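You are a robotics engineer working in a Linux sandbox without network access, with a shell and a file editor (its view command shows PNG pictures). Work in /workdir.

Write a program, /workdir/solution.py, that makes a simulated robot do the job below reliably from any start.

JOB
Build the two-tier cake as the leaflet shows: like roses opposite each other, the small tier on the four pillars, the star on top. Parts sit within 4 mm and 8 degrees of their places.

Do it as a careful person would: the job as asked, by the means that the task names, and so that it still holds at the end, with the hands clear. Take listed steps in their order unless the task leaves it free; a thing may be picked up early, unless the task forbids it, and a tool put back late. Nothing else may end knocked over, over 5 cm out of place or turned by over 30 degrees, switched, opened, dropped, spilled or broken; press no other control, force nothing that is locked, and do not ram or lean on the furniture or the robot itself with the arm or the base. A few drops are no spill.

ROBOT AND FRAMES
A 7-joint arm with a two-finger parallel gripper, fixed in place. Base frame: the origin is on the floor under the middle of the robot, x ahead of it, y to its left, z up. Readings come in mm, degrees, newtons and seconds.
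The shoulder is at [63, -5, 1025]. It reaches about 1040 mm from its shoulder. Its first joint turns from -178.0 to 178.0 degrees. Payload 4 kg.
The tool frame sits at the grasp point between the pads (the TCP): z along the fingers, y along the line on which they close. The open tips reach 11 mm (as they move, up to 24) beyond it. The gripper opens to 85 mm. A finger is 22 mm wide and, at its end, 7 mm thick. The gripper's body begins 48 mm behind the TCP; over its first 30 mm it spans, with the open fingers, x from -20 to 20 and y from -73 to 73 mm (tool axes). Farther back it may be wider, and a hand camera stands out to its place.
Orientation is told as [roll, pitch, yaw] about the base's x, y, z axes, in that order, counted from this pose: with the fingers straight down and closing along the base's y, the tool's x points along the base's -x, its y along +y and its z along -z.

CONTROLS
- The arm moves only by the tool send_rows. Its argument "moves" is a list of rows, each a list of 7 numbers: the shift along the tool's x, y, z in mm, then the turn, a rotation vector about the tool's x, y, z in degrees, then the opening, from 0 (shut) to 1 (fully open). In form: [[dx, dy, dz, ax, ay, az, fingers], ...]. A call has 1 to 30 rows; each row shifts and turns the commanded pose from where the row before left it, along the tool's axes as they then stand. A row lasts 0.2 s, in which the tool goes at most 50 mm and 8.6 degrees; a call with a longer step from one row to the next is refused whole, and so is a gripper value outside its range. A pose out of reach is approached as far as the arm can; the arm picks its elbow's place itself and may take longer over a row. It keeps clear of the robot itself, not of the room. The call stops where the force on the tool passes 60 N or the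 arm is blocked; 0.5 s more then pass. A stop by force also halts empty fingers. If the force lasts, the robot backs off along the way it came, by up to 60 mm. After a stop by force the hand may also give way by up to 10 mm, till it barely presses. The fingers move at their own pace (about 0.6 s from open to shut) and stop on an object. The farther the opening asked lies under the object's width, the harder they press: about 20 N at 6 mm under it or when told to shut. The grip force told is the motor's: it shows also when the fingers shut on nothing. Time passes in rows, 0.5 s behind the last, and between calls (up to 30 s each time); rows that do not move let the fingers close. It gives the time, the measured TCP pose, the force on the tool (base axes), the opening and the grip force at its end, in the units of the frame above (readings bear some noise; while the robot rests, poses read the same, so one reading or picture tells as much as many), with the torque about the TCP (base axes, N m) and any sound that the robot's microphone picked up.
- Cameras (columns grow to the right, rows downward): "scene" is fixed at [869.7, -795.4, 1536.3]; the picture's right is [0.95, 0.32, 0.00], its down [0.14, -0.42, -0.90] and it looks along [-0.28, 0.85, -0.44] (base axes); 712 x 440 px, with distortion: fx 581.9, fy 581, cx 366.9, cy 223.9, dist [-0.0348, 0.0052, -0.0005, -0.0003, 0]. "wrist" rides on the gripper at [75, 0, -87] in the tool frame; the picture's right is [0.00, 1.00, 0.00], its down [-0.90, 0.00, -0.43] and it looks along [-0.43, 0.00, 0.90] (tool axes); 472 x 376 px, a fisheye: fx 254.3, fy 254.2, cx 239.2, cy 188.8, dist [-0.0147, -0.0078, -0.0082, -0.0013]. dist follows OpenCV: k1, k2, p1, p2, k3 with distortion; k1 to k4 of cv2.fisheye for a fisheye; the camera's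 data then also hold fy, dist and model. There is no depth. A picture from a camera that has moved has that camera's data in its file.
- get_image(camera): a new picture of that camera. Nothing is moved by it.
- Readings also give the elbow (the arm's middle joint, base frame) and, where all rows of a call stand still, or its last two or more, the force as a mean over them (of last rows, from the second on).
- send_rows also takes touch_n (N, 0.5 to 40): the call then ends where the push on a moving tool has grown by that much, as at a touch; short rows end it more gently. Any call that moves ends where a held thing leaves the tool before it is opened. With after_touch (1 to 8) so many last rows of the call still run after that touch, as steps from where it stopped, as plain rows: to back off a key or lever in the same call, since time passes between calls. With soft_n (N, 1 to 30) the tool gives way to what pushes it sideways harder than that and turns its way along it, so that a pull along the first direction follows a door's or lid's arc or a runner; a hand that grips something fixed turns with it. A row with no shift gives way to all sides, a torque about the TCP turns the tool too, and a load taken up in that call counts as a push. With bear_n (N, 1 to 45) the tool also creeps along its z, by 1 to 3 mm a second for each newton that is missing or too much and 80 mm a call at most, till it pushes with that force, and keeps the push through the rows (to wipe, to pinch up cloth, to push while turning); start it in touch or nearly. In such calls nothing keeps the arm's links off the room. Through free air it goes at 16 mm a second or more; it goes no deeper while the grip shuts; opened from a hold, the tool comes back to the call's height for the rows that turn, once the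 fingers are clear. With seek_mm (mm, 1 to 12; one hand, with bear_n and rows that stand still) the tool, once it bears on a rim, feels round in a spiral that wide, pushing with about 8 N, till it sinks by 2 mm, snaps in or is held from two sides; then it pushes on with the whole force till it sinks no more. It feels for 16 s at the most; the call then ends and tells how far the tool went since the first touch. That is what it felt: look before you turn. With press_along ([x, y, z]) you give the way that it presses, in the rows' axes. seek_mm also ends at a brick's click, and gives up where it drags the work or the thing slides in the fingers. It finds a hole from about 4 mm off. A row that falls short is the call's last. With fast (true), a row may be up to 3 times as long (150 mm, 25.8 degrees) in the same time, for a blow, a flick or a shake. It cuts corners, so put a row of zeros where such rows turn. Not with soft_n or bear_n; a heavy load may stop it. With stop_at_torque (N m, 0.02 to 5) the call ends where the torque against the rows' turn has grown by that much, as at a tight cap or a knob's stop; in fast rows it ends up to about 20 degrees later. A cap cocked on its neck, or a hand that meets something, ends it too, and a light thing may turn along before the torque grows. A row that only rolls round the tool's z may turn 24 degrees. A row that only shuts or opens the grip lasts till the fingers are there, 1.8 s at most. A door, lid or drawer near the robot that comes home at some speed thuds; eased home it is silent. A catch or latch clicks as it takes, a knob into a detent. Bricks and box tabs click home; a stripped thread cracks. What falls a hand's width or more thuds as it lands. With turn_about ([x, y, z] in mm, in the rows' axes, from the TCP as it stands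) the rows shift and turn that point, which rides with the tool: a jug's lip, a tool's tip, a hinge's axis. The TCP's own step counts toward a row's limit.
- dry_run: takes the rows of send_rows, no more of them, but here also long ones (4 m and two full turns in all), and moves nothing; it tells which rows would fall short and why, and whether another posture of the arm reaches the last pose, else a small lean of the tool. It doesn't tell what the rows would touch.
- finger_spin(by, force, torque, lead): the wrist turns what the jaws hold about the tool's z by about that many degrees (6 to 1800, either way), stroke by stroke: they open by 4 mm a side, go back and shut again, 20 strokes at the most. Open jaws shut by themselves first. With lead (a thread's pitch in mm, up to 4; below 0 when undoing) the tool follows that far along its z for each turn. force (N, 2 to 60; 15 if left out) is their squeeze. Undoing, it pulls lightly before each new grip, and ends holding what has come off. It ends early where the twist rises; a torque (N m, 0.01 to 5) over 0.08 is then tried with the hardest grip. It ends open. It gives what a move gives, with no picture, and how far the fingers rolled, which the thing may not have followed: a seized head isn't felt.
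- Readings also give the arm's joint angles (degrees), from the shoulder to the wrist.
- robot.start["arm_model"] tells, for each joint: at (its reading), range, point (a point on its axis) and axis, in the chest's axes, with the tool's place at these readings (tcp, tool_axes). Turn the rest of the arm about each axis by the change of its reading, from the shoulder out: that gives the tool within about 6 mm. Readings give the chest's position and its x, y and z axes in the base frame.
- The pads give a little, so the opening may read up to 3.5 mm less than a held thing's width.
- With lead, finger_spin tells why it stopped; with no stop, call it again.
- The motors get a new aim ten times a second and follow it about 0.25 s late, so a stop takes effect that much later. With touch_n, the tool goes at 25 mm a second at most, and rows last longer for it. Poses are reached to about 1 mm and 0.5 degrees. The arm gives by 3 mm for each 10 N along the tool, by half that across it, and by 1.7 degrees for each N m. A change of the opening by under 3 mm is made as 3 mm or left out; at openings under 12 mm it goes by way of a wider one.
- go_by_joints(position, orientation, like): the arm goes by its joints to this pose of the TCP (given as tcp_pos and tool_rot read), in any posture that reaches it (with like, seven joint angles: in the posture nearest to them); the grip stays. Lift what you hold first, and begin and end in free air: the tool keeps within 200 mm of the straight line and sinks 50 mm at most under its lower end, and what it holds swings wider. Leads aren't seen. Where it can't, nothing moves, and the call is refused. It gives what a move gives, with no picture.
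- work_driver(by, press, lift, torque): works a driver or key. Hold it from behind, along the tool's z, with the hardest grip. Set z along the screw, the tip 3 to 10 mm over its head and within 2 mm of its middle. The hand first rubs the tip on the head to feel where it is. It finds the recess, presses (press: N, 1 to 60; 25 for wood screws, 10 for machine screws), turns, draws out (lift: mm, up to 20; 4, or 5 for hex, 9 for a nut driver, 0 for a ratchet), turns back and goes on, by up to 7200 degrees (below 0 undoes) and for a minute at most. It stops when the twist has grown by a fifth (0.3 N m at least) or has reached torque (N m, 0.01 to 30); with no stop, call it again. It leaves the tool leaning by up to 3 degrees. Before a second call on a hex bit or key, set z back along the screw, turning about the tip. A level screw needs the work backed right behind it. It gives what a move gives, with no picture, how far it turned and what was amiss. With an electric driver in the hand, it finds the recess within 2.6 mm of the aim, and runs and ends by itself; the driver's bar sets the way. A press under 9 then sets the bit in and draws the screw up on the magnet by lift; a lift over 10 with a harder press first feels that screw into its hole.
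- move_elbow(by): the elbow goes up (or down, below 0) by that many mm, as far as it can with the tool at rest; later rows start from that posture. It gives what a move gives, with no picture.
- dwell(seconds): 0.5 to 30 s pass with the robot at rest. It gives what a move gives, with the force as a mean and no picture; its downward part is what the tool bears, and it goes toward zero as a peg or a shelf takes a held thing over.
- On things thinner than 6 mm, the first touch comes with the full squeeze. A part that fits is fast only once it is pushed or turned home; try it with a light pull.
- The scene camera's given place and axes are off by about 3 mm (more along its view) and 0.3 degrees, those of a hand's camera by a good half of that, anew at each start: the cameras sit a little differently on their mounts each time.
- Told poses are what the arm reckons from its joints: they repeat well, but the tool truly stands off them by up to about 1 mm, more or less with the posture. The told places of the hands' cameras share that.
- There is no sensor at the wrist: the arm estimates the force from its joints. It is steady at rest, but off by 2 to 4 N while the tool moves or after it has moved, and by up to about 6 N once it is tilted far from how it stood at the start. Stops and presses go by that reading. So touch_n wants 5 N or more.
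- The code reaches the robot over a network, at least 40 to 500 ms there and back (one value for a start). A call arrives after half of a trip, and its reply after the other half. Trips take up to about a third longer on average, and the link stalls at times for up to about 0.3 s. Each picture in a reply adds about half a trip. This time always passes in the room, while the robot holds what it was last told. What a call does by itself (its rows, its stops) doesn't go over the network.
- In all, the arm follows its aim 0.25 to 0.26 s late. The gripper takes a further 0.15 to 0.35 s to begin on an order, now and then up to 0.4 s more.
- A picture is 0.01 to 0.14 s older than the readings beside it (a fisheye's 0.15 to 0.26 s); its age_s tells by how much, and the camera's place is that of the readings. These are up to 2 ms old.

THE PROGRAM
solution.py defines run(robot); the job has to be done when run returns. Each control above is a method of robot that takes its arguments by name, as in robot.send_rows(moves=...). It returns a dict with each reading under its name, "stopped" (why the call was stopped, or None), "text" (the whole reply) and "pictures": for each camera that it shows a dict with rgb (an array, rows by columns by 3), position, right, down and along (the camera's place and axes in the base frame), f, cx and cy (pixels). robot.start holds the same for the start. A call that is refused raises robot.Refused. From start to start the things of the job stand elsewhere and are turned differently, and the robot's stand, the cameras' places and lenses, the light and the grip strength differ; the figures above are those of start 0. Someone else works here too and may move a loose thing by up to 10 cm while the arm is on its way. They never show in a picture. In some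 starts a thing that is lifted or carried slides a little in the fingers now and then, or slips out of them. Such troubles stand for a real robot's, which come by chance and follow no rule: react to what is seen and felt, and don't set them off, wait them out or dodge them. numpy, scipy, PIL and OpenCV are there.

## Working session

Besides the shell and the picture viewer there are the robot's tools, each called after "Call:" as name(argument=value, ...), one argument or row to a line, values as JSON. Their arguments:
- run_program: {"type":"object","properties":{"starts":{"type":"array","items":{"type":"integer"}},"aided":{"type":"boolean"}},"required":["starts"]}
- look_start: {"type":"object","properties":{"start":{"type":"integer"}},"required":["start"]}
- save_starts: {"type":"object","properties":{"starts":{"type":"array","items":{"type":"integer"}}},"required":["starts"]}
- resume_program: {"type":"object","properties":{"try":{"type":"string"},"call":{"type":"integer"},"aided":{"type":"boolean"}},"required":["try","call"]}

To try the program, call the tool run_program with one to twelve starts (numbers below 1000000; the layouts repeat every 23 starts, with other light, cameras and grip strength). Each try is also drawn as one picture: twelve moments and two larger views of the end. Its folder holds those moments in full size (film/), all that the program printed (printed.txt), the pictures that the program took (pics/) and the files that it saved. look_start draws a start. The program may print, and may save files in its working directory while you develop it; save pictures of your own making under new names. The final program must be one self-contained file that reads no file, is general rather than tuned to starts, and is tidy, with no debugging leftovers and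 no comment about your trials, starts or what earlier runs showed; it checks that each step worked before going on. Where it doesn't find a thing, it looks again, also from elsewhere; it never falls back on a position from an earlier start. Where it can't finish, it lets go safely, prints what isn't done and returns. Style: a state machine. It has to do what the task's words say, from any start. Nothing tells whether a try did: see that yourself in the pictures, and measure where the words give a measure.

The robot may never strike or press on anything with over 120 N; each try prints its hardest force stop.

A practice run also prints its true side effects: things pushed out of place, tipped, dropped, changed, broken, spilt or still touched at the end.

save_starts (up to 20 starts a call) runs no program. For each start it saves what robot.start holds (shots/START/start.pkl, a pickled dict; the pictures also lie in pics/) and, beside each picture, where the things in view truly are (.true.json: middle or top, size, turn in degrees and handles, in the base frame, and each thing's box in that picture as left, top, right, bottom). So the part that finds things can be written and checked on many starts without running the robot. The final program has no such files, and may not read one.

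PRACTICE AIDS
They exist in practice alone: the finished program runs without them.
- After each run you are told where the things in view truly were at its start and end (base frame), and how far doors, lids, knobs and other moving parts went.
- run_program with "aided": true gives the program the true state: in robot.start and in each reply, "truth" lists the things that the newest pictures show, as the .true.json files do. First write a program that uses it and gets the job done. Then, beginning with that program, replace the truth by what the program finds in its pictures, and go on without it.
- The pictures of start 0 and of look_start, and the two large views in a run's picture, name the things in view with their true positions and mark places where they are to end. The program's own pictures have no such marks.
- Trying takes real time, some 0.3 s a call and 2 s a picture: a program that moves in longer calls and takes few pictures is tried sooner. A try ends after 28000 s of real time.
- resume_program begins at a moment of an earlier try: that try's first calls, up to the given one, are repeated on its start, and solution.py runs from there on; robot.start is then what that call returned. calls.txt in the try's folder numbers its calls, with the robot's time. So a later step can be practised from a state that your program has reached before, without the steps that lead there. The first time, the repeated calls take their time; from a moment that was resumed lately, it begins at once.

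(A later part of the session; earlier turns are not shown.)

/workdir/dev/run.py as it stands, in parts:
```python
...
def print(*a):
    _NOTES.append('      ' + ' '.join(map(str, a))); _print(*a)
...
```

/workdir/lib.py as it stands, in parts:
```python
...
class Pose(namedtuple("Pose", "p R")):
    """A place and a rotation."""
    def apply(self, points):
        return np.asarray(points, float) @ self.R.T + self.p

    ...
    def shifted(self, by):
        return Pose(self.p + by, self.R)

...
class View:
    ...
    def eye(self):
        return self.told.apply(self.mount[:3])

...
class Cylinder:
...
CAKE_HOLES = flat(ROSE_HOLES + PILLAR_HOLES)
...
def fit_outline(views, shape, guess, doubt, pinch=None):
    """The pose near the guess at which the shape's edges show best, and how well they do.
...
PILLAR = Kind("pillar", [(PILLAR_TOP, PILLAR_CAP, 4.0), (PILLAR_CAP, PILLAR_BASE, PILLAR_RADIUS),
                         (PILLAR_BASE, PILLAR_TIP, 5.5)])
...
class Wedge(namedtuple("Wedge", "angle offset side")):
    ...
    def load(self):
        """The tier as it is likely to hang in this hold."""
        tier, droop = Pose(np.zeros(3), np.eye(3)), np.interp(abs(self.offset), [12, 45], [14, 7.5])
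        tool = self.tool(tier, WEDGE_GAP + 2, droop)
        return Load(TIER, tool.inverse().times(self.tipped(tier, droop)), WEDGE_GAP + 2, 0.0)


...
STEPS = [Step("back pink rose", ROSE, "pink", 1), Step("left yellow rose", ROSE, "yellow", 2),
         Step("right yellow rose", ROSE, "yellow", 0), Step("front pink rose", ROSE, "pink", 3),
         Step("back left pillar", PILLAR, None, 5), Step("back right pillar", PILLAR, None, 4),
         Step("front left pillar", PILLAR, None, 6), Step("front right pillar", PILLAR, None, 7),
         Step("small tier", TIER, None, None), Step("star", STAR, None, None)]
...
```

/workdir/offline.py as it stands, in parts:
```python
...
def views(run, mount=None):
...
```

```bash
cd /workdir && cat src/f_parts.py; cat sv.py tr.py offline.py
```

```text
# --------------------------------------------------------------------------------------
# Finding the roses
# --------------------------------------------------------------------------------------
def tint(view, colour):
    """How much of the colour each pixel has; 0 where it is merely tinged."""
    if colour not in view.tints:
        r, g, b = np.moveaxis(view.rgb, -1, 0)
        amount, least = {"pink": (np.minimum(r - g, r + 2 * b - 3 * g), 0.13),
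                         "yellow": (np.minimum(np.minimum(r, g) - b, 5 * g - 2 * r - 3 * b), 0.26),
                         "green": (g - np.maximum(r, b), 0.04)}[colour]
        purity = amount / (view.rgb.max(-1) + 25)
        view.tints[colour] = amount * np.clip(purity / least - 0.7, 0, 1).astype(np.float32)
    return view.tints[colour]


def facing(view, point):
    """A frame at the point whose z runs along the line of sight."""
    return Pose(point, axes(point - view.eye, view.pose.R[:, 0]))


def head_at(view, colour, point, sizes=(250, 760)):
    """The middle of the rose head that shows at the point, as far away as that, or None."""
    for _ in range(2):
        points, amount, _ = top_view(view, facing(view, point), 27, 0.75, tint(view, colour))
        off = length(points - point)
        level = np.percentile(amount[off < 10], 70)
        if level < 18:
            return None
        mask = ndimage.binary_closing(amount > 0.42 * level, iterations=2)
        mask = ndimage.binary_opening(ndimage.binary_fill_holes(mask), iterations=5)
        labels, count = ndimage.label(mask)
        if not labels[off < 10].any():
            return None
        inside = points[labels == np.bincount(labels[(off < 10) & mask]).argmax()]
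        point = inside.mean(0)
    whole = sizes[0] < len(inside) * 0.75 ** 2 < sizes[1] and length(inside - point).max() < 20
    return point if whole else None


def head_rays(view, colour):
    """Lines of sight to the patches of that colour."""
    smooth = cv2.GaussianBlur(tint(view, colour), (0, 0), 3.0) * view.unhidden
    peaks = (smooth == cv2.dilate(smooth, np.ones((15, 15), np.uint8))) & (smooth > 18)
    pixels = np.argwhere(peaks)[np.argsort(-smooth[peaks])[:14], ::-1]
    return view.ray(pixels.astype(float))


def locate_head(views, colour, point):
    """The head near the point from all views that show it: (place, those views), or None."""
    for _ in range(2):
        spots = [(view, head_at(view, colour, point)) for view in views
                 if view.scale(point) > 0.5 and view.sees(facing(view, point).apply(ring(12, 8))).all()]
        looked = len(spots)
        spots = [(view, unit(spot - view.eye)) for view, spot in spots if spot is not None]
        while True:
            if len(spots) < max(2, looked / 2):
                return None
            eyes, rays = np.array([view.eye for view, _ in spots]), np.array([r for _, r in spots])
            point, miss = intersect(eyes, rays)
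            if miss < 3.5:
                break
            spots.pop(int(length(np.cross(rays, point - eyes)).argmax()))
        if angle_between(rays[:, None], rays[None]).max() < 12:
            return None
    return point, [view for view, _ in spots]


def find_heads(views, colour, plausible):
    """The places of the rose heads of that colour, the best seen first."""
    sights = [(view, head_rays(view, colour)) for view in views]
    tried, heads = [], []
    for (one, rays_one), (other, rays_other) in itertools.combinations(sights, 2):
        for rays in itertools.product(rays_one, rays_other):
            point, miss = intersect([one.eye, other.eye], rays)
            if miss > 5 or not plausible(point) or any(length(point - p) < 9 for p in tried):
                continue
            tried.append(point)
            found = locate_head(views, colour, point)
            if found and plausible(found[0]):
                heads.append(found)
                tried.append(found[0])
    result = []
    for place, _ in sorted(heads, key=lambda head: -len(head[1])):
        if all(length(place - other) > 18 for other in result):
            result.append(place)
    return result


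def stem_axis(views, head, allowed):
    """The allowed direction from the head's middle to the stem's tip; None if no stem shows."""
    along = np.arange(14.0, ROSE_TIP + 8, 2.0)
    weights = np.where(along < ROSE_TIP - 3, 1.0, np.where(along > ROSE_TIP + 1, -1.5, 0.0))
    greens = [cv2.GaussianBlur(tint(view, "green"), (0, 0), 1.2 * view.scale(head))
              for view in views]

    def scores(directions):
        points = head + directions[:, None] * along[:, None]
        total = sum(view.sample(green, points) @ weights / (weights > 0).sum()
                    for view, green in zip(views, greens))
        return np.where(allowed(directions), total / len(views), -99)

    rises = np.linspace(-1, 1, 2000)
    directions = heading(np.arange(2000) * 137.508) * np.sqrt(1 - rises ** 2)[:, None] \
        + rises[:, None] * Z
    best = directions[scores(directions).argmax()]
    grid = flat(list(itertools.product(np.linspace(-0.12, 0.12, 17), repeat=2)))
    directions = unit(best + grid @ axes(best, np.array([0.6, 0.8, 0.1])).T)
    values = scores(directions)
    return directions[values.argmax()] if values.max() > 4 else None


def stem_marks(view, rose):
    """Lines of sight to the stem's middle near the guess, and to its tip (or None)."""
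    sight = unit(rose.p - view.eye)
    slant = length(np.cross(sight, rose.axis))
    across, green = unit(np.cross(sight, rose.axis)), tint(view, "green")
    clear = (ROSE_RADIUS + 3) / max(slant, 0.01) if dot(sight, rose.axis) > -0.3 else 17.0
    offsets, marks, levels = np.arange(-8, 8.1, 0.4), [], []
    for along in np.arange(clear, ROSE_TIP - 3, 2.0):
        points = rose.p + along * rose.axis + offsets[:, None] * across
        amount = view.sample(green, points)
        labels = ndimage.label(amount > 0.6 * amount.max())[0]
        run = labels == labels[amount.argmax()]
        if amount.max() > 8 and not run[0] and not run[-1] and run.sum() < 20:
            marks.append(points[run].mean(0))
            levels.append(amount.max())
    marks = [mark for mark, level in zip(marks, levels) if level > 0.5 * np.median(levels)]
    if len(marks) < 2:
        return [], None
    onward = unit(marks[-1] - marks[0]) if len(marks) > 4 else rose.axis
    points = np.mean(marks[-3:], axis=0) + np.arange(0, 24, 0.25)[:, None] * onward
    fades = view.sample(green, points) < 0.35 * np.median(levels)
    tip = points[fades.argmax()] if fades.any() and view.sees(points[fades.argmax()]) else None
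    return unit(np.array(marks) - view.eye), None if tip is None else unit(tip - view.eye)


def moved(part, change):
    """The part shifted by change[:3] and turned about its own x and y by change[3:]."""
    swing = Rotation.from_rotvec([*change[3:5], 0], degrees=True).as_matrix()
    return Pose(part.p + change[:3], part.R @ swing)


def fit_rose(views, colour, guess, doubt):
    """The rose's pose from its head and stem; doubt is the guess's, in mm and degrees.

    Returns the pose and the number of views that show the tip."""
    rose, change = guess, np.zeros(5)
    for _ in range(3):
        sights = []
        for view in views:
            head = head_at(view, colour, rose.p + ROSE_MIDDLE * rose.axis)
            if head is not None:
                sights.append((view.eye, unit(head - view.eye), *stem_marks(view, rose)))
        if not sights:
            return None, 0

        def misses(values):
            pose, parts = moved(guess, values), [values / doubt]
            for eye, head, stem, tip in sights:
                parts.append(np.cross(head, pose.p + ROSE_MIDDLE * pose.axis - eye) / 0.8)
                if len(stem):
                    parts.append(stem @ unit(np.cross(pose.p - eye, pose.axis))
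                                 * length(pose.p - eye) / 0.5)
                if tip is not None:
                    parts.append(np.cross(tip, pose.p + (ROSE_TIP - 0.5) * pose.axis - eye) / 0.4)
            return np.concatenate(parts)

        change = least_squares(misses, change, loss="soft_l1", f_scale=2.0).x
        rose = moved(guess, change)
    return rose, sum(tip is not None for *_, tip in sights)


def along_axis(point, axis):
    """A pose with that origin and z axis, its x axis as high as can be."""
    return Pose(point, axes(axis, Z + 0.01 * X))


def lying_rose(views, colour, head, floors):
    """The pose of the rose with that head over one of the floors; None if no stem shows."""
    axis = stem_axis(views, head, lambda ways: head[2] + ROSE_TIP * ways[:, 2] > min(floors) - 2)
    if axis is None:
        return None
    doubt = np.array([20.0, 20.0, 20.0, 30.0, 30.0])
    for floor in floors:
        if abs(head[2] - floor - ROSE_RADIUS - 1.5) < 5 and abs(axis[2]) < 0.6:
            head, doubt[2] = np.r_[head[:2], floor + ROSE_RADIUS + 0.3], 0.15
    rose, tips = fit_rose(views, colour, along_axis(head, axis), doubt)
    return along_axis(rose.p, rose.axis) if tips else None


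def held_rose(view, colour, guess):
    """The pose of the rose in the hand, or None if its tip does not show."""
    head = head_at(view, colour, guess.p)
    if head is None:
        return None
    axis = stem_axis([view], head, lambda ways: angle_between(ways, guess.axis) < 35)
    if axis is None:
        return None
    start = Pose(guess.p, axes(axis, guess.R[:, 0]))
    rose, tips = fit_rose([view], colour, start, np.array([2, 2, 2, 15, 15]))
    return rose if tips else None


def rose_shows(view, colour, rose):
    """Whether the head's colour fills the place where the rose should be."""
    points = facing(view, rose.p).apply(np.concatenate([ring(radius, 16) for radius in (4, 7.5)]))
    amount = view.sample(tint(view, colour), points)
    return np.mean(amount > max(6, 0.15 * np.percentile(amount, 80))) > 0.85



# --------------------------------------------------------------------------------------
# Finding the pillars and the star
# --------------------------------------------------------------------------------------
def held_tip(view, kind, guess, hole):
    """The line of sight to a held pillar's or star's tip over the icing, or None."""
    tip, radius = guess.apply(kind.tip * Z), kind.pieces[-1][2]
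    sight = unit(tip - view.eye)
    across = unit(np.cross(sight, guess.axis))
    onward, steps, offsets = np.cross(across, sight), np.arange(-120, 121) / 4, np.arange(-56, 57) / 4
    points = tip + steps[:, None, None] * onward + offsets[:, None] * across
    colours = np.log(view.sample(view.rgb, points) + 10)
    open_icing = view.sees(points) & (length(view.on_plane(view.project(points), hole) - hole)
                                      > radius + 3.5)
    flank = int(4 * radius + 10)
    contrast = np.minimum(*(length(colours - np.roll(colours, shift, 1)) for shift in (-flank, flank)))
    contrast = contrast.clip(0, 0.4) * open_icing * (np.abs(offsets) < 5)
    ending = (ndimage.uniform_filter1d(contrast, 24, axis=0, origin=11)
              - 2 * ndimage.uniform_filter1d(contrast, 16, axis=0, origin=-8))
    row, column = np.unravel_index(ending.argmax(), ending.shape)
    if ending[row, column] < 0.08 or row < 40:
        return None
    edges = np.sqrt(length(np.gradient(colours[row - 40:row - 12].mean(0), axis=0)))
    pairs = np.max([np.roll(edges, half) + np.roll(edges, -half)
                    for half in range(int(3.2 * radius), int(4.2 * radius) + 1)], axis=0)
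    column += pairs[column - 10:column + 11].argmax() - 10
    return unit(points[row, column] - 0.7 * (radius - 2.5) * onward - view.eye)


def swung_to(part, kind, eye, ray):
    """The part turned about its origin so that its tip lies on that line of sight."""
    nearest = eye + ray * dot(part.p - eye, ray)
    beyond = np.sqrt(max(kind.tip ** 2 - length(nearest - part.p) ** 2, 0))
    return Pose(part.p, axes(nearest + beyond * ray - part.p, part.R[:, 0]))


# --------------------------------------------------------------------------------------
# Fitting the outline of the small tier and of the standing pillars
# --------------------------------------------------------------------------------------
TIER_SHAPE = [Cylinder(np.zeros(3), Z, radius, start, end) for start, end, radius in (
    (0.0, PLATE_THICKNESS, PLATE_RADIUS), (8.0, 22.5, TIER_RADIUS + 0.4), (22.5, TIER_HEIGHT, TIER_RADIUS))]
PILLARS_SHAPE = [Cylinder(hole, Z, radius, start, end) for hole in flat(PILLAR_HOLES)
                 for start, end, radius in ((7.0, 41.0, 9.0), (43.0, 48.0, PILLAR_RADIUS), (48.0, 54.0, 4.0))]


def outline(eye, shape):
    """Points on the edges that upright cylinders show to the eye, and the way each edge runs."""
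    points, ways = [], []
    for piece in shape:
        offset = eye - piece.middle
        half = np.degrees(np.arccos(min(piece.radius / length(offset[:2]), 1.0)))
        for side, height in itertools.product((-1, 1), np.arange(1 - piece.half, piece.half, 1.5)):
            points.append(piece.middle + piece.radius * heading(bearing(offset) + side * half) + height * Z)
            ways.append(Z)
        for side, spoke in itertools.product((-1, 1), ring(piece.radius, int(1.5 * piece.radius))):
            points.append(piece.middle + spoke + side * piece.half * Z)
            ways.append(unit(np.cross(Z, spoke)))
    points, ways = np.array(points), np.array(ways)
    rays = points[:, None] + unit(eye - points)[:, None] * np.geomspace(1, 130, 40)[:, None]
    free = np.min([piece.distance(rays).min(1) for piece in shape], axis=0) > -0.3
    return points[free], ways[free]


def edge_strength(view, pixels, normals):
    """From 0 to 1: how clearly an edge with that normal runs through each pixel."""
    image = cv2.GaussianBlur(np.sqrt(view.rgb), (0, 0), 0.8)
    pixels = pixels.astype(np.float32)
    dy, dx = (cv2.remap(slope, pixels, None, cv2.INTER_LINEAR) for slope in np.gradient(image, axis=(0, 1)))
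    nx, ny = normals[:, 0, None, None], normals[:, 1, None, None]
    strength = np.maximum(length(dx * nx + dy * ny) - length(dy * nx - dx * ny), 0)
    return strength / (strength + 0.5) * cv2.remap(view.unhidden, pixels, None, cv2.INTER_LINEAR)


def fit_outline(views, shape, guess, doubt, pinch=None):
    """The pose near the guess at which the shape's edges show best, and how well they do.

    doubt tells how far off the guess may be along its axes and about its x and y. pinch is the
    pose of a tool that holds the thing: a soft thing gives along its y, and turns in it."""
    pivot = Pose(np.zeros(3) if pinch is None else guess.local(pinch.apply(24 * Z)), np.eye(3))
    doubt = np.r_[doubt, 1e-3 if pinch is None else 4.0]

    def posed(change):
        return guess.times(moved(pivot, change)).times(pivot.inverse())

    def placed(points, change):
        points = posed(change).apply(points)
        if pinch is None:
            return points
        across = pinch.R[:, 1] * np.sign(pinch.R[2, 1])
        across = unit(across + posed(change).axis)
        return points - (0.19 + change[5] / 100) * np.outer((points - pinch.p) @ across, across)

    random, change, steps = np.random.default_rng(0), np.zeros(6), np.arange(-80, 81) / 4
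    for spread in (1.0, 0.5, 0.2):
        strengths, slopes = [], []
        for view in views:
            points, ways = outline(posed(change).local(view.eye), shape)
            shown = view.sees(placed(points, change))
            points, ways = points[shown], ways[shown]
            if len(points) < 20:
                continue
            pixels = view.project(placed(points, change))
            normals = unit(view.project(placed(points + 0.1 * ways, change)) - pixels)[:, ::-1] * [1, -1]
            strengths.append(edge_strength(view, pixels[:, None] + steps[:, None] * normals[:, None], normals))
            slopes.append(np.column_stack([dot(view.project(placed(points, change + step)) - pixels, normals)
                                           for step in np.eye(6) * 0.1]) / 0.1)
        if not strengths:
            return guess, 0.0
        strengths, slopes, centre = np.vstack(strengths), np.vstack(slopes), change
        trials = np.vstack([centre, centre + spread * doubt * random.normal(size=(12000, 6))])
        for _ in range(12):
            columns = np.clip(((trials - centre) @ slopes.T - steps[0]) * 4, 0, len(steps) - 1).round()
            scores = strengths[np.arange(len(slopes)), columns.astype(int)].mean(1)
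            order = np.argsort(0.003 * ((trials / doubt) ** 2).sum(1) - scores)
            change, score, best = trials[order[0]], scores[order[0]], trials[order[:60]]
            mates = random.integers(len(best), size=(3, 1200))
            trials = np.vstack([best, best[mates[0]] + 0.4 * (best[mates[1]] - best[mates[2]])])
    return posed(change), score
# usage: sv.py run i j k-l ...  -> sheet of logged views
from offline import *
import sys
a=sys.argv[1:]; V=views(a[0]); idx=[]; kw=dict(cols=3,scale=1.0); cr=None
for s in a[1:]:
    if s.startswith('c='): kw['cols']=int(s[2:])
    elif s.startswith('s='): kw['scale']=float(s[2:])
    elif s.startswith('r='): cr=int(s[2:])
    elif '-' in s: x,y=map(int,s.split('-')); idx+=range(x,min(y+1,len(V)))
    else: idx.append(int(s))
ims=[bgr(V[i]) if cr is None else crop(V[i],V[i].tool.apply([5,0,45]),cr) for i in idx]
sheet(ims,labels=['%d %s'%(i,V[i].tag.split('/')[-1]) for i in idx],**kw)
# truth changes over the views of an aided run
from offline import *
import sys
V=views(sys.argv[1]); seen=set()
for v in V:
    for t in v.truth or []:
        k=(t['name'],tuple(t['centre']),t.get('tilt'))
        if k not in seen and (v.n>10 or len(sys.argv)>2): print(v.n,v.tag.split('/')[-2:],v.last['time_s'],t['name'],t['centre'],t['yaw'],t.get('tilt'))
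        seen.add(k)
import pickle, glob, json, numpy as np, cv2
import lib
from lib import *
np.set_printoptions(precision=1, suppress=True, linewidth=200)
def views(run, mount=None):
    if not run.startswith('runs'): run=glob.glob('/workdir/runs/%s_*'%run)[0]
    L=pickle.load(open(run+'/views.pkl','rb')); out=[]
    for n,d in enumerate(L):
        v=View.__new__(View); v.rgb=d['rgb'].astype(np.float32); v.told=Pose(*d['told']); v.tool=Pose(*d['tool']); v.opening=d['opening']
        v.focal,v.centre,v.lens=d['focal'],d['centre'],d['lens']; v.mount=d['mount'] if mount is None else mount; v.tag=d['tag']; v.tints={}; v.n=n; v.call=d['call']; v.last=d['last']; v.hold=d.get('hold') and Pose(*d['hold']); v.step=d.get('step')
        t=d['truth']; v.truth=t['things'] if isinstance(t,dict) else t
        out.append(v)
    return out
def bgr(v): return np.ascontiguousarray(v.rgb.astype(np.uint8)[...,::-1])
def sheet(ims,out='/workdir/v/a.png',cols=4,scale=1.0,labels=None):
    ims=[cv2.resize(i,None,fx=scale,fy=scale,interpolation=cv2.INTER_CUBIC if scale>1 else cv2.INTER_AREA) for i in ims]
    ims=[i if i.ndim==3 else cv2.cvtColor(i,cv2.COLOR_GRAY2BGR) for i in ims]
    if labels:
        for i,l in zip(ims,labels): cv2.putText(i,str(l),(3,13),0,.45,(0,0,0),3); cv2.putText(i,str(l),(3,13),0,.45,(0,255,0),1)
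    h=max(i.shape[0] for i in ims); w=max(i.shape[1] for i in ims)
    ims=[cv2.copyMakeBorder(i,0,h-i.shape[0],0,w-i.shape[1],0) for i in ims]
    while len(ims)%cols: ims.append(np.zeros_like(ims[0]))
    cv2.imwrite(out,np.vstack([np.hstack(ims[i:i+cols]) for i in range(0,len(ims),cols)]))
def crop(v,pt,r=40,im=None):
    c=v.project(np.array(pt,float)) if len(pt)==3 else pt
    return cv2.getRectSubPix(bgr(v) if im is None else im,(2*r+1,2*r+1),(round(float(c[0])),round(float(c[1]))))
def picview(path, mount, opening):
    """A view from a saved picture and its json."""
    d=json.load(open(path[:-4]+'.json')); d['rgb']=cv2.imread(path)[...,::-1]
    v=View(d,None,opening,np.array(mount,float))
    cam=Pose(np.array([75.,0,-87]),np.column_stack([[0,1,0],unit([-.9,0,-.43]),unit([-.43,0,.9])]))
    V0=views('012')[0]; cam=V0.tool.inverse().times(V0.told)
    v.tool=v.told.times(cam.inverse()); return v
def draw(v,pts,s=3,col=(0,255,0),im=None):
    im=cv2.resize(bgr(v),None,fx=s,fy=s,interpolation=cv2.INTER_CUBIC) if im is None else im
    for p in (v.project(pts)+.5)*s-.5: cv2.circle(im,(int(round(p[0])),int(round(p[1]))),1,col,-1)
    return im
```

```bash
cd /workdir && ls runs | tail -12; cat runs/033_start11*/notes.txt | cut -c1-150; grep -n "check" runs/028*/notes.txt
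```

```text
023_start0
024_start0
025_start0
026_start0
027_start9
028_start9
029_start11
030_start11
031_start0
032_start0
033_start0
033_start11
/survey c0 v0-10 cpu3 t40.3 
back left pillar/choose c30 v10-10 cpu0 t40.3 
back left pillar/find c30 v10-13 cpu0 t50.5 [-112.   -0.  111.] tilt 0
back left pillar/pick c40 v13-16 cpu0 t61.5 hold [0. 0. 0.] ax [0.0, 0.0, 1.0] w 21.5
      tilt 0.0 hole [ 0.1 -0.2 -0. ]
      depth 65.60332458834864
back left pillar/insert c49 v16-19 cpu0 t73.9 
back left pillar/check c57 v19-21 cpu0 t80.1 
back right pillar/choose c63 v21-21 cpu0 t80.1 
back right pillar/find c63 v21-24 cpu0 t90.5 [-60.  -0. 111.] tilt 0
back right pillar/pick c73 v24-27 cpu0 t101.8 hold [0. 0. 0.] ax [0.0, 0.0, 1.0] w 21.1
      tilt 0.6 hole [-0.6 -0.2 -0. ]
      depth 65.59589972097024
back right pillar/insert c82 v27-30 cpu0 t114.2 
back right pillar/check c90 v30-32 cpu0 t120.2 
front left pillar/choose c96 v32-32 cpu0 t120.2 
front left pillar/find c96 v32-35 cpu0 t131.8 [ 60.   0. 111.] tilt 0
front left pillar/pick c106 v35-38 cpu0 t142.1 hold [0. 0. 0.] ax [0.0, 0.0, 1.0] w 21.5
      tilt 0.7 hole [-0.1  0.4 -0. ]
      depth 64.32495391709688
front left pillar/insert c115 v38-41 cpu1 t156.0 
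front left pillar/check c123 v41-43 cpu0 t163.4 
front right pillar/choose c129 v43-43 cpu0 t163.4 
front right pillar/find c129 v43-46 cpu0 t175.5 [112.   0. 111.] tilt 0
front right pillar/pick c139 v46-49 cpu0 t185.3 hold [0. 0. 0.] ax [0.0, 0.0, 1.0] w 21.1
      tilt 1.9 hole [ 0.5  0.4 -0. ]
      tilt 0.3 hole [-0.1 -0.  -0. ]
      depth 64.15731155559627
front right pillar/insert c148 v49-53 cpu1 t200.2 
front right pillar/check c158 v53-55 cpu0 t208.1 
small tier/choose c164 v55-55 cpu0 t208.1 
small tier/reach_tier c164 v55-56 cpu0 t219.9 
      small tier: no clear way to the next pose
small tier/recover c171 v56-56 cpu0 t222.6 
small tier/choose c173 v56-56 cpu0 t222.6 
      Wedge(angle=np.float64(228.0), offset=-27, side=-1) True -43
small tier/reach_tier c173 v56-59 cpu8 t281.4 
      side [-0.2 -0.3  0.1] 0.56
      hold [ 83.9 469.6 963.9] 3.0 0.41 11.2 5.2
small tier/lift_tier c197 v59-61 cpu1 t304.4 hold [-27.6   5.3  76.1] ax [0.0, -1.0, 0.05] w 5.2
      hold [ 288.5  339.7 1048.7] 3.2 0.47 11.3 5.2
      pillars [-0.4 -0.5  0.1] 0.36
      hold [ 285.8  338.6 1026.8] 2.9 0.45 11.0 5.2
      pillars [ 1.  -0.3 -0.5] 0.38
small tier/set_tier c215 v61-67 cpu3 t369.4 
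      seat [ 1.6 -0.4 -0.3] 0.0 0.5
small tier/seat_tier c241 v67-70 cpu1 t379.7 
star/choose c251 v70-70 cpu0 t379.7 
star/find c251 v70-73 cpu0 t391.9 [ 0.  0. 77.] tilt 0
star/pick c261 v73-76 cpu0 t402.7 hold [ 0.  0. 16.] ax [0.34, 0.0, 0.94] w 5.9
      tilt 1.2 hole [ 0.3  0.3 -0. ]
      depth 25.545139002419774
star/insert c270 v76-79 cpu1 t413.8 
star/check c278 v79-81 cpu0 t422.2 
/choose c284 v81-81 cpu0 t422.2 
      The cake is built.
/finish c284 v81-81 cpu0 t422.2 
13:back pink rose/check c87 v28-30 cpu0 t117.1 
25:left yellow rose/check c147 v47-49 cpu0 t198.1 
36:right yellow rose/check c205 v65-67 cpu0 t277.6 
47:front pink rose/check c263 v83-85 cpu0 t355.9 
55:back left pillar/check c298 v95-97 cpu0 t395.8 
62:back right pillar/check c331 v106-108 cpu0 t434.8 
69:front left pillar/check c364 v117-119 cpu0 t476.6 
78:front right pillar/check c399 v129-131 cpu0 t518.7 
```

```bash
cd /workdir && python3 sv.py 033_start11 18-20 52-54 78-80 c=3
```

```text
Traceback (most recent call last):
  File "/workdir/sv.py", line 4, in <module>
    a=sys.argv[1:]; V=views(a[0]); idx=[]; kw=dict(cols=3,scale=1.0); cr=None
                      ~~~~~^^^^^^
  File "/workdir/offline.py", line 6, in views
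    if not run.startswith('runs'): run=glob.glob('/workdir/runs/%s_*'%run)[0]
                                       ~~~~~~~~~~~~~~~~~~~~~~~~~~~~~~~~~~~^^^
IndexError: list index out of range
```

View /workdir/v/a.png

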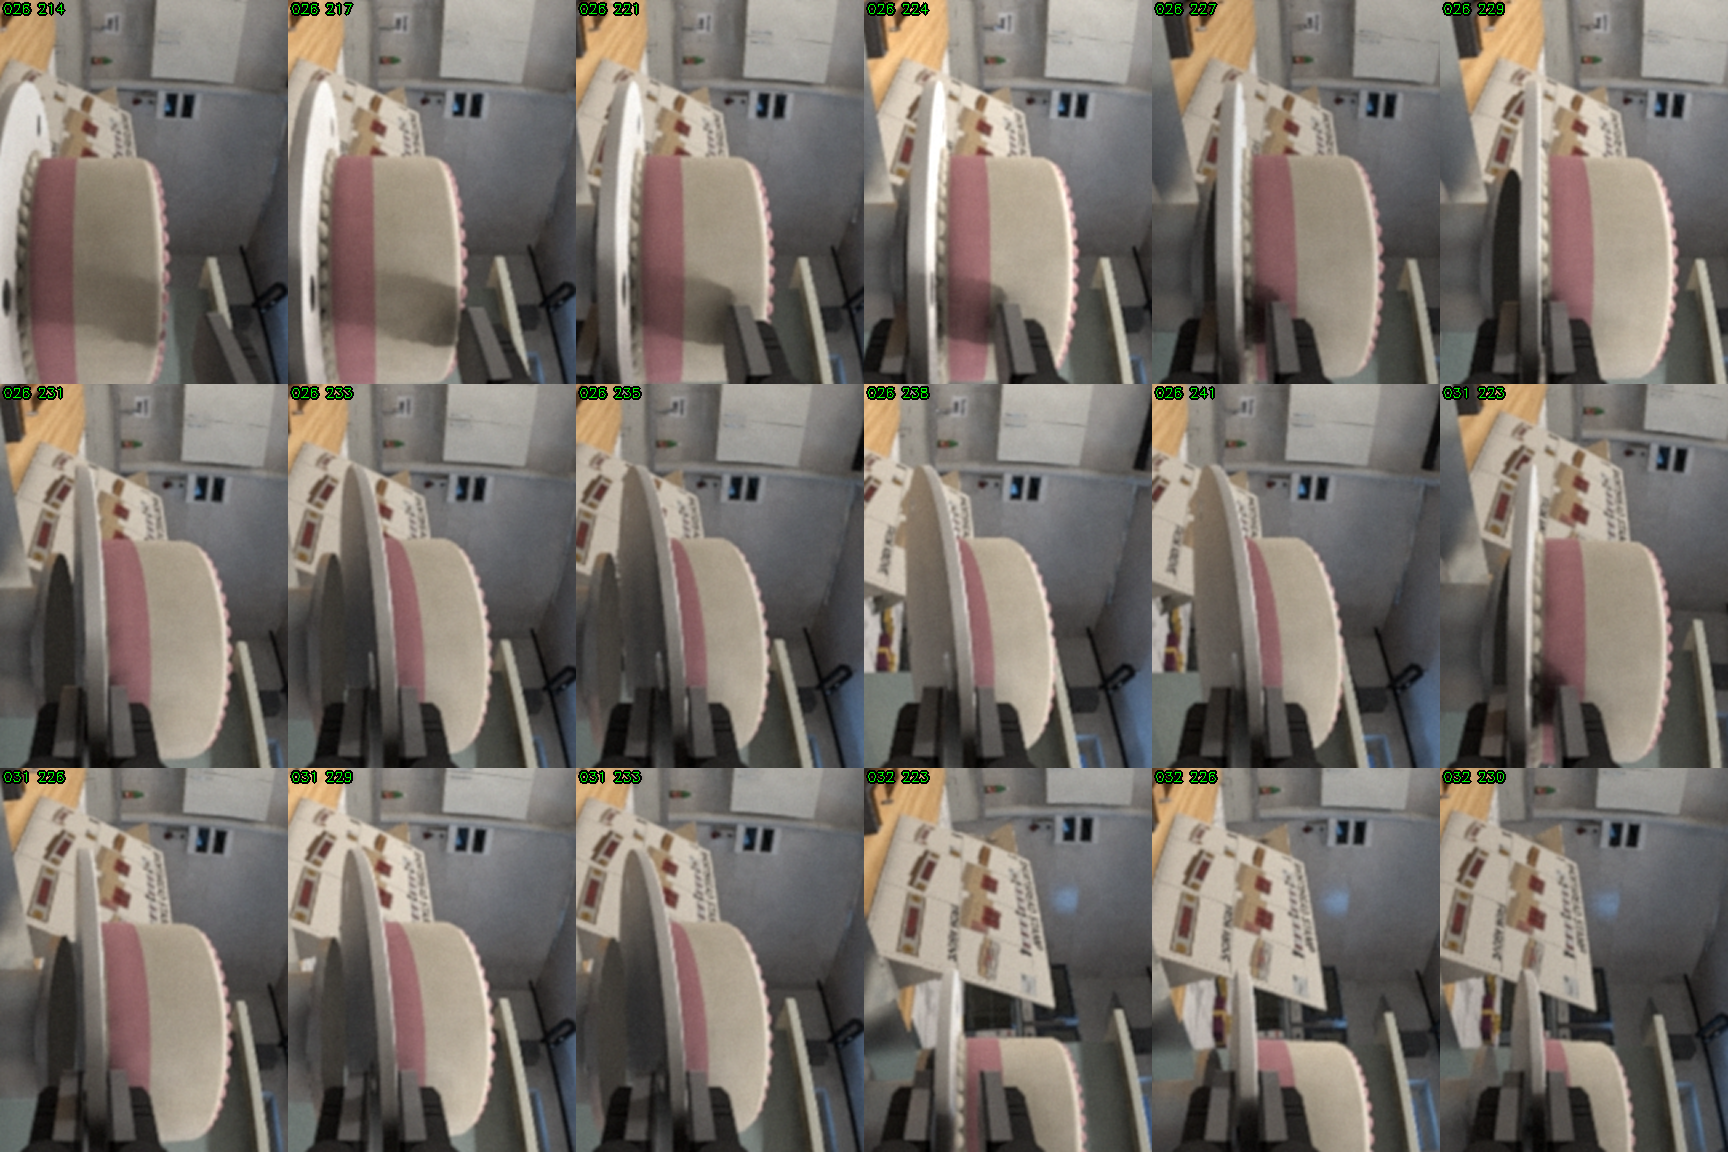

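```bash
cd /workdir && sed -i "s#run=glob.glob('/workdir/runs/%s_\*'%run)\[0\]#run=(glob.glob('/workdir/runs/%s_*'%run)+glob.glob('/workdir/runs/%s'%run))[0]#" offline.py && python3 sv.py 033_start11 18-20 52-54 78-80 c=3
```

```text
(no output)
```

View /workdir/v/a.png

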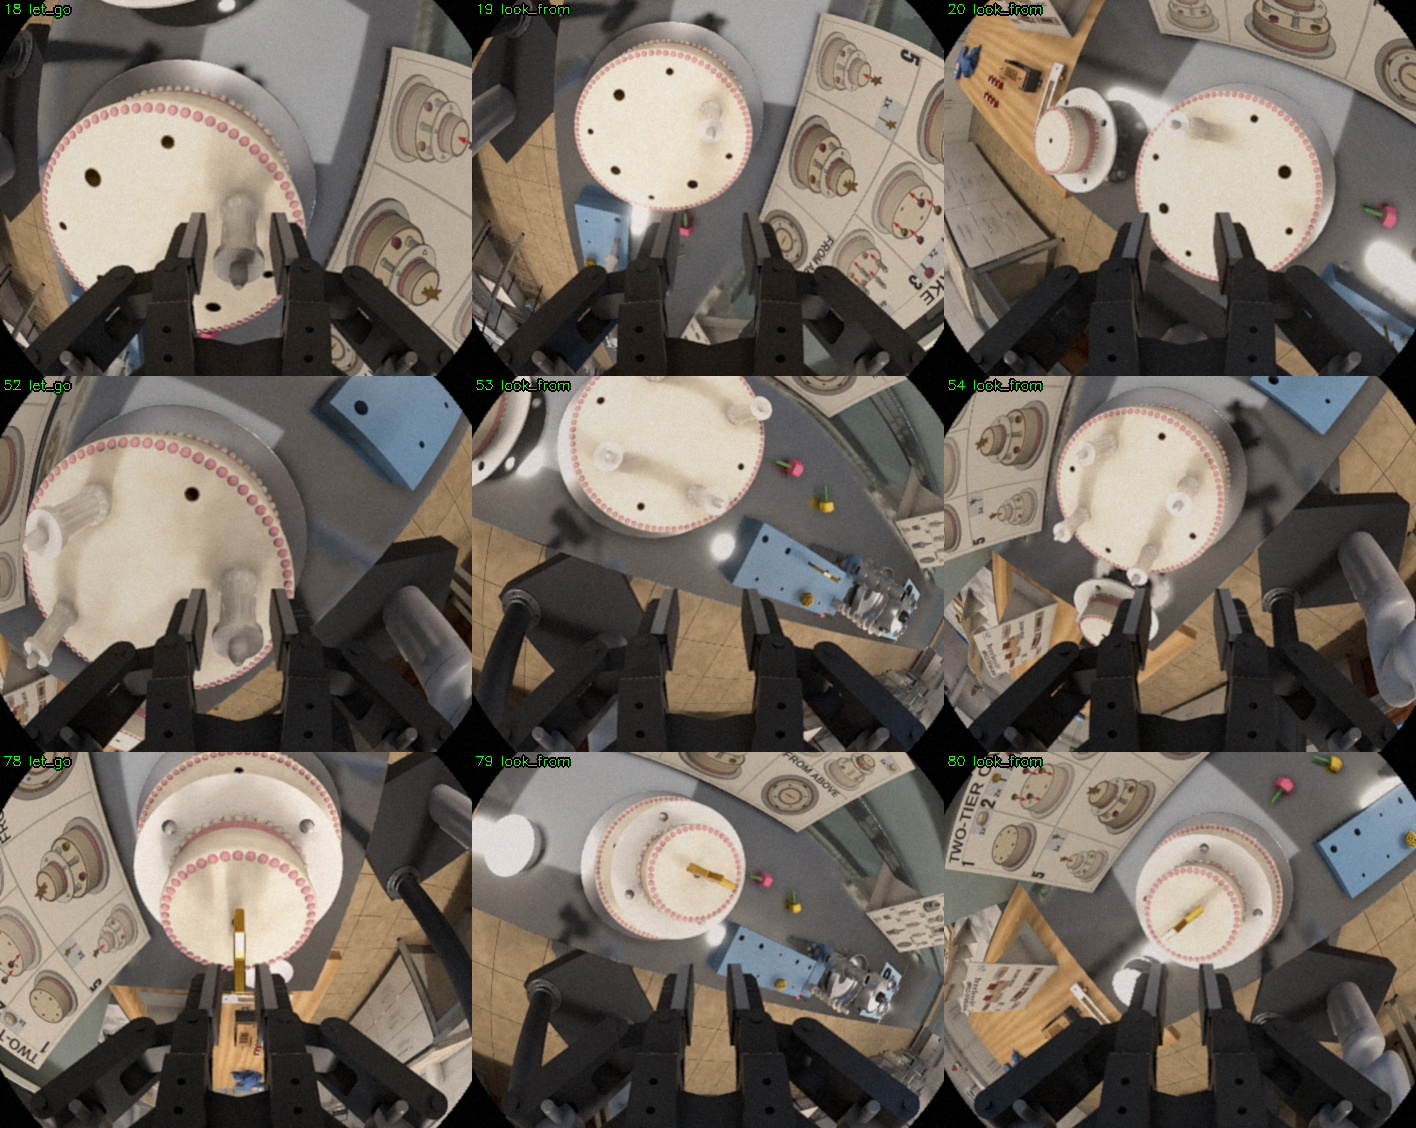

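```bash
cd /workdir && cat > t20.py <<'EOF'
from offline import *
import sys
for run in sys.argv[1:]:
    V=views(run); d=(glob.glob('runs/%s_*'%run)+glob.glob('runs/%s'%run))[0]; J=pickle.load(open(d+'/job.pkl','rb')); cake=Pose(*J['cake'])
    shape=[Cylinder(np.zeros(3),Z,r,a,b) for a,b,r in ((1,5,11),(7,41,9),(43,48,11),(48,58,4))]
    for st in STEPS:
        vs=[v for v in V if v.step==st.name and ('check' in v.tag or 'look_from' in v.tag)][-2:]
        lg=[v for v in V if v.step==st.name and 'let_go' in v.tag]
        if st.kind is PILLAR and vs:
            g=Pose(cake.apply(CAKE_HOLES[st.hole]),np.eye(3))
            for name,w in (('two',vs),('letgo',lg)):
              out=[]
              for dz in (0,12,-12):
                p,s=fit_outline(w,shape,g.shifted(dz*Z),(1,1,8,1,1)); out.append('%s %.2f'%(p.p-g.p,s))
              print(run,st.name,name,out)
            # empty hole
            if st.hole!=7:
                g=Pose(cake.apply(CAKE_HOLES[7]),np.eye(3)); p,s=fit_outline(vs,shape,g,(1,1,8,1,1)); print('    empty',p.p-g.p,round(s,2))
EOF
python3 t20.py 028 033_start11 033_start0
```

```text
028 back left pillar two ['[ 0.5  0.9 -0.3] 0.29', '[-0.5  0.2  0.5] 0.27', '[ 0.5  0.9 -0.5] 0.29']
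028 back left pillar letgo ['[0.5 0.3 0.5] 0.43', '[0.1 0.3 0.3] 0.42', '[0.2 0.4 0.1] 0.43']
    empty [-0.3 -0.6  2.7] 0.11
028 back right pillar two ['[0.7 0.7 0.7] 0.31', '[0.6 0.8 1. ] 0.30', '[0.6 0.8 0.5] 0.31']
028 back right pillar letgo ['[ 0.4  0.1 -0.3] 0.47', '[ 0.2  0.4 -0.8] 0.39', '[-0.2  0.8 -1.8] 0.45']
    empty [-1.  -0.8  6. ] 0.12
028 front left pillar two ['[0.4 0.6 1.4] 0.20', '[0.5 0.6 1.1] 0.20', '[ 1.   0.1 -4. ] 0.22']
028 front left pillar letgo ['[-0.2  0.2 -0.2] 0.48', '[-0.2  0.5  0.1] 0.47', '[-0.2  0.4 -0.2] 0.46']
    empty [-0.8 -1.8  5.1] 0.13
028 front right pillar two ['[-1.2 -0.   1.1] 0.28', '[-0.7  0.1  2.3] 0.28', '[-1.2 -0.1  0.7] 0.28']
028 front right pillar letgo ['[-0.5  0.4 -1.4] 0.38', '[-0.6  0.2 -1.6] 0.38', '[-0.6  0.3 -1.7] 0.38']
033_start11 back left pillar two ['[-0.8 -0.1 -2.4] 0.22', '[-1.  -0.2 -1.6] 0.22', '[ 0.6 -0.2 -7.9] 0.23']
033_start11 back left pillar letgo ['[-0.1 -0.4 -0.1] 0.44', '[-0.3 -0.4 -0.2] 0.44', '[ 0.  -0.5 -0.8] 0.43']
    empty [ 0.5  0.1 -0.2] 0.14
033_start11 back right pillar two ['[ 0.1 -0.   2.4] 0.23', '[0.2 0.2 2.7] 0.23', '[0.2 0.3 1.9] 0.24']
033_start11 back right pillar letgo ['[ 0.2 -0.7  0.9] 0.36', '[ 0.2 -0.5  1. ] 0.36', '[ 0.4 -0.9  0.2] 0.37']
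    empty [0.4 0.3 8.9] 0.08
033_start11 front left pillar two ['[-0.3  0.1 -1.5] 0.24', '[-0.2  0.1 -1.2] 0.24', '[-0.4  0.1 -1.5] 0.24']
033_start11 front left pillar letgo ['[-0.5 -0.5 -0.3] 0.40', '[-0.3 -0.6  3.9] 0.34', '[-0.4 -0.4 -0.2] 0.40']
    empty [-1.9 -0.8  7.3] 0.15
033_start11 front right pillar two ['[-0.  -0.2  0.6] 0.25', '[ 0.2 -0.   0.6] 0.25', '[ 0.1 -0.2  0.2] 0.24']
033_start11 front right pillar letgo ['[-0.3 -0.6 -0.3] 0.36', '[-0.2 -0.8 -0. ] 0.37', '[-0.3 -0.6 -0.3] 0.37']
033_start0 back left pillar two ['[-0.1  0.2  0.7] 0.24', '[-0.1  0.3  1.2] 0.23', '[-0.5  0.6 -3.9] 0.25']
033_start0 back left pillar letgo ['[-0.5 -0.9 -1.6] 0.46', '[-0.1 -0.6 -0.8] 0.45', '[-0.2 -0.8 -1.3] 0.46']
    empty [-1.   0.1  3.5] 0.15
033_start0 back right pillar two ['[0.5 0.8 0.8] 0.24', '[0.3 1.  0.7] 0.24', '[ 1.2  0.7 -8.5] 0.25']
033_start0 back right pillar letgo ['[1.5 0.1 0.4] 0.43', '[1.4 0.5 4.7] 0.35', '[ 1.6  0.9 -0.4] 0.44']
    empty [ 0.1 -0.   7. ] 0.08
033_start0 front left pillar two ['[0.  0.5 0.9] 0.20', '[-0.1  0.2 18.1] 0.08', '[-0.6  1.3 -3.1] 0.21']
033_start0 front left pillar letgo ['[-0.  -0.7 -1.5] 0.35', '[ 0.4 -0.7 -0.8] 0.34', '[ 0.2 -0.6 -1.4] 0.35']
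    empty [-0.5 -0.3  4.6] 0.2
033_start0 front right pillar two ['[0.3 0.7 1.2] 0.23', '[0.3 0.7 1.5] 0.23', '[0.3 0.6 1.3] 0.23']
033_start0 front right pillar letgo ['[ 0.2 -0.1 -1.4] 0.43', '[ 0.7 -0.9 -1. ] 0.35', '[ 0.1 -0.3 -1.6] 0.43']
```

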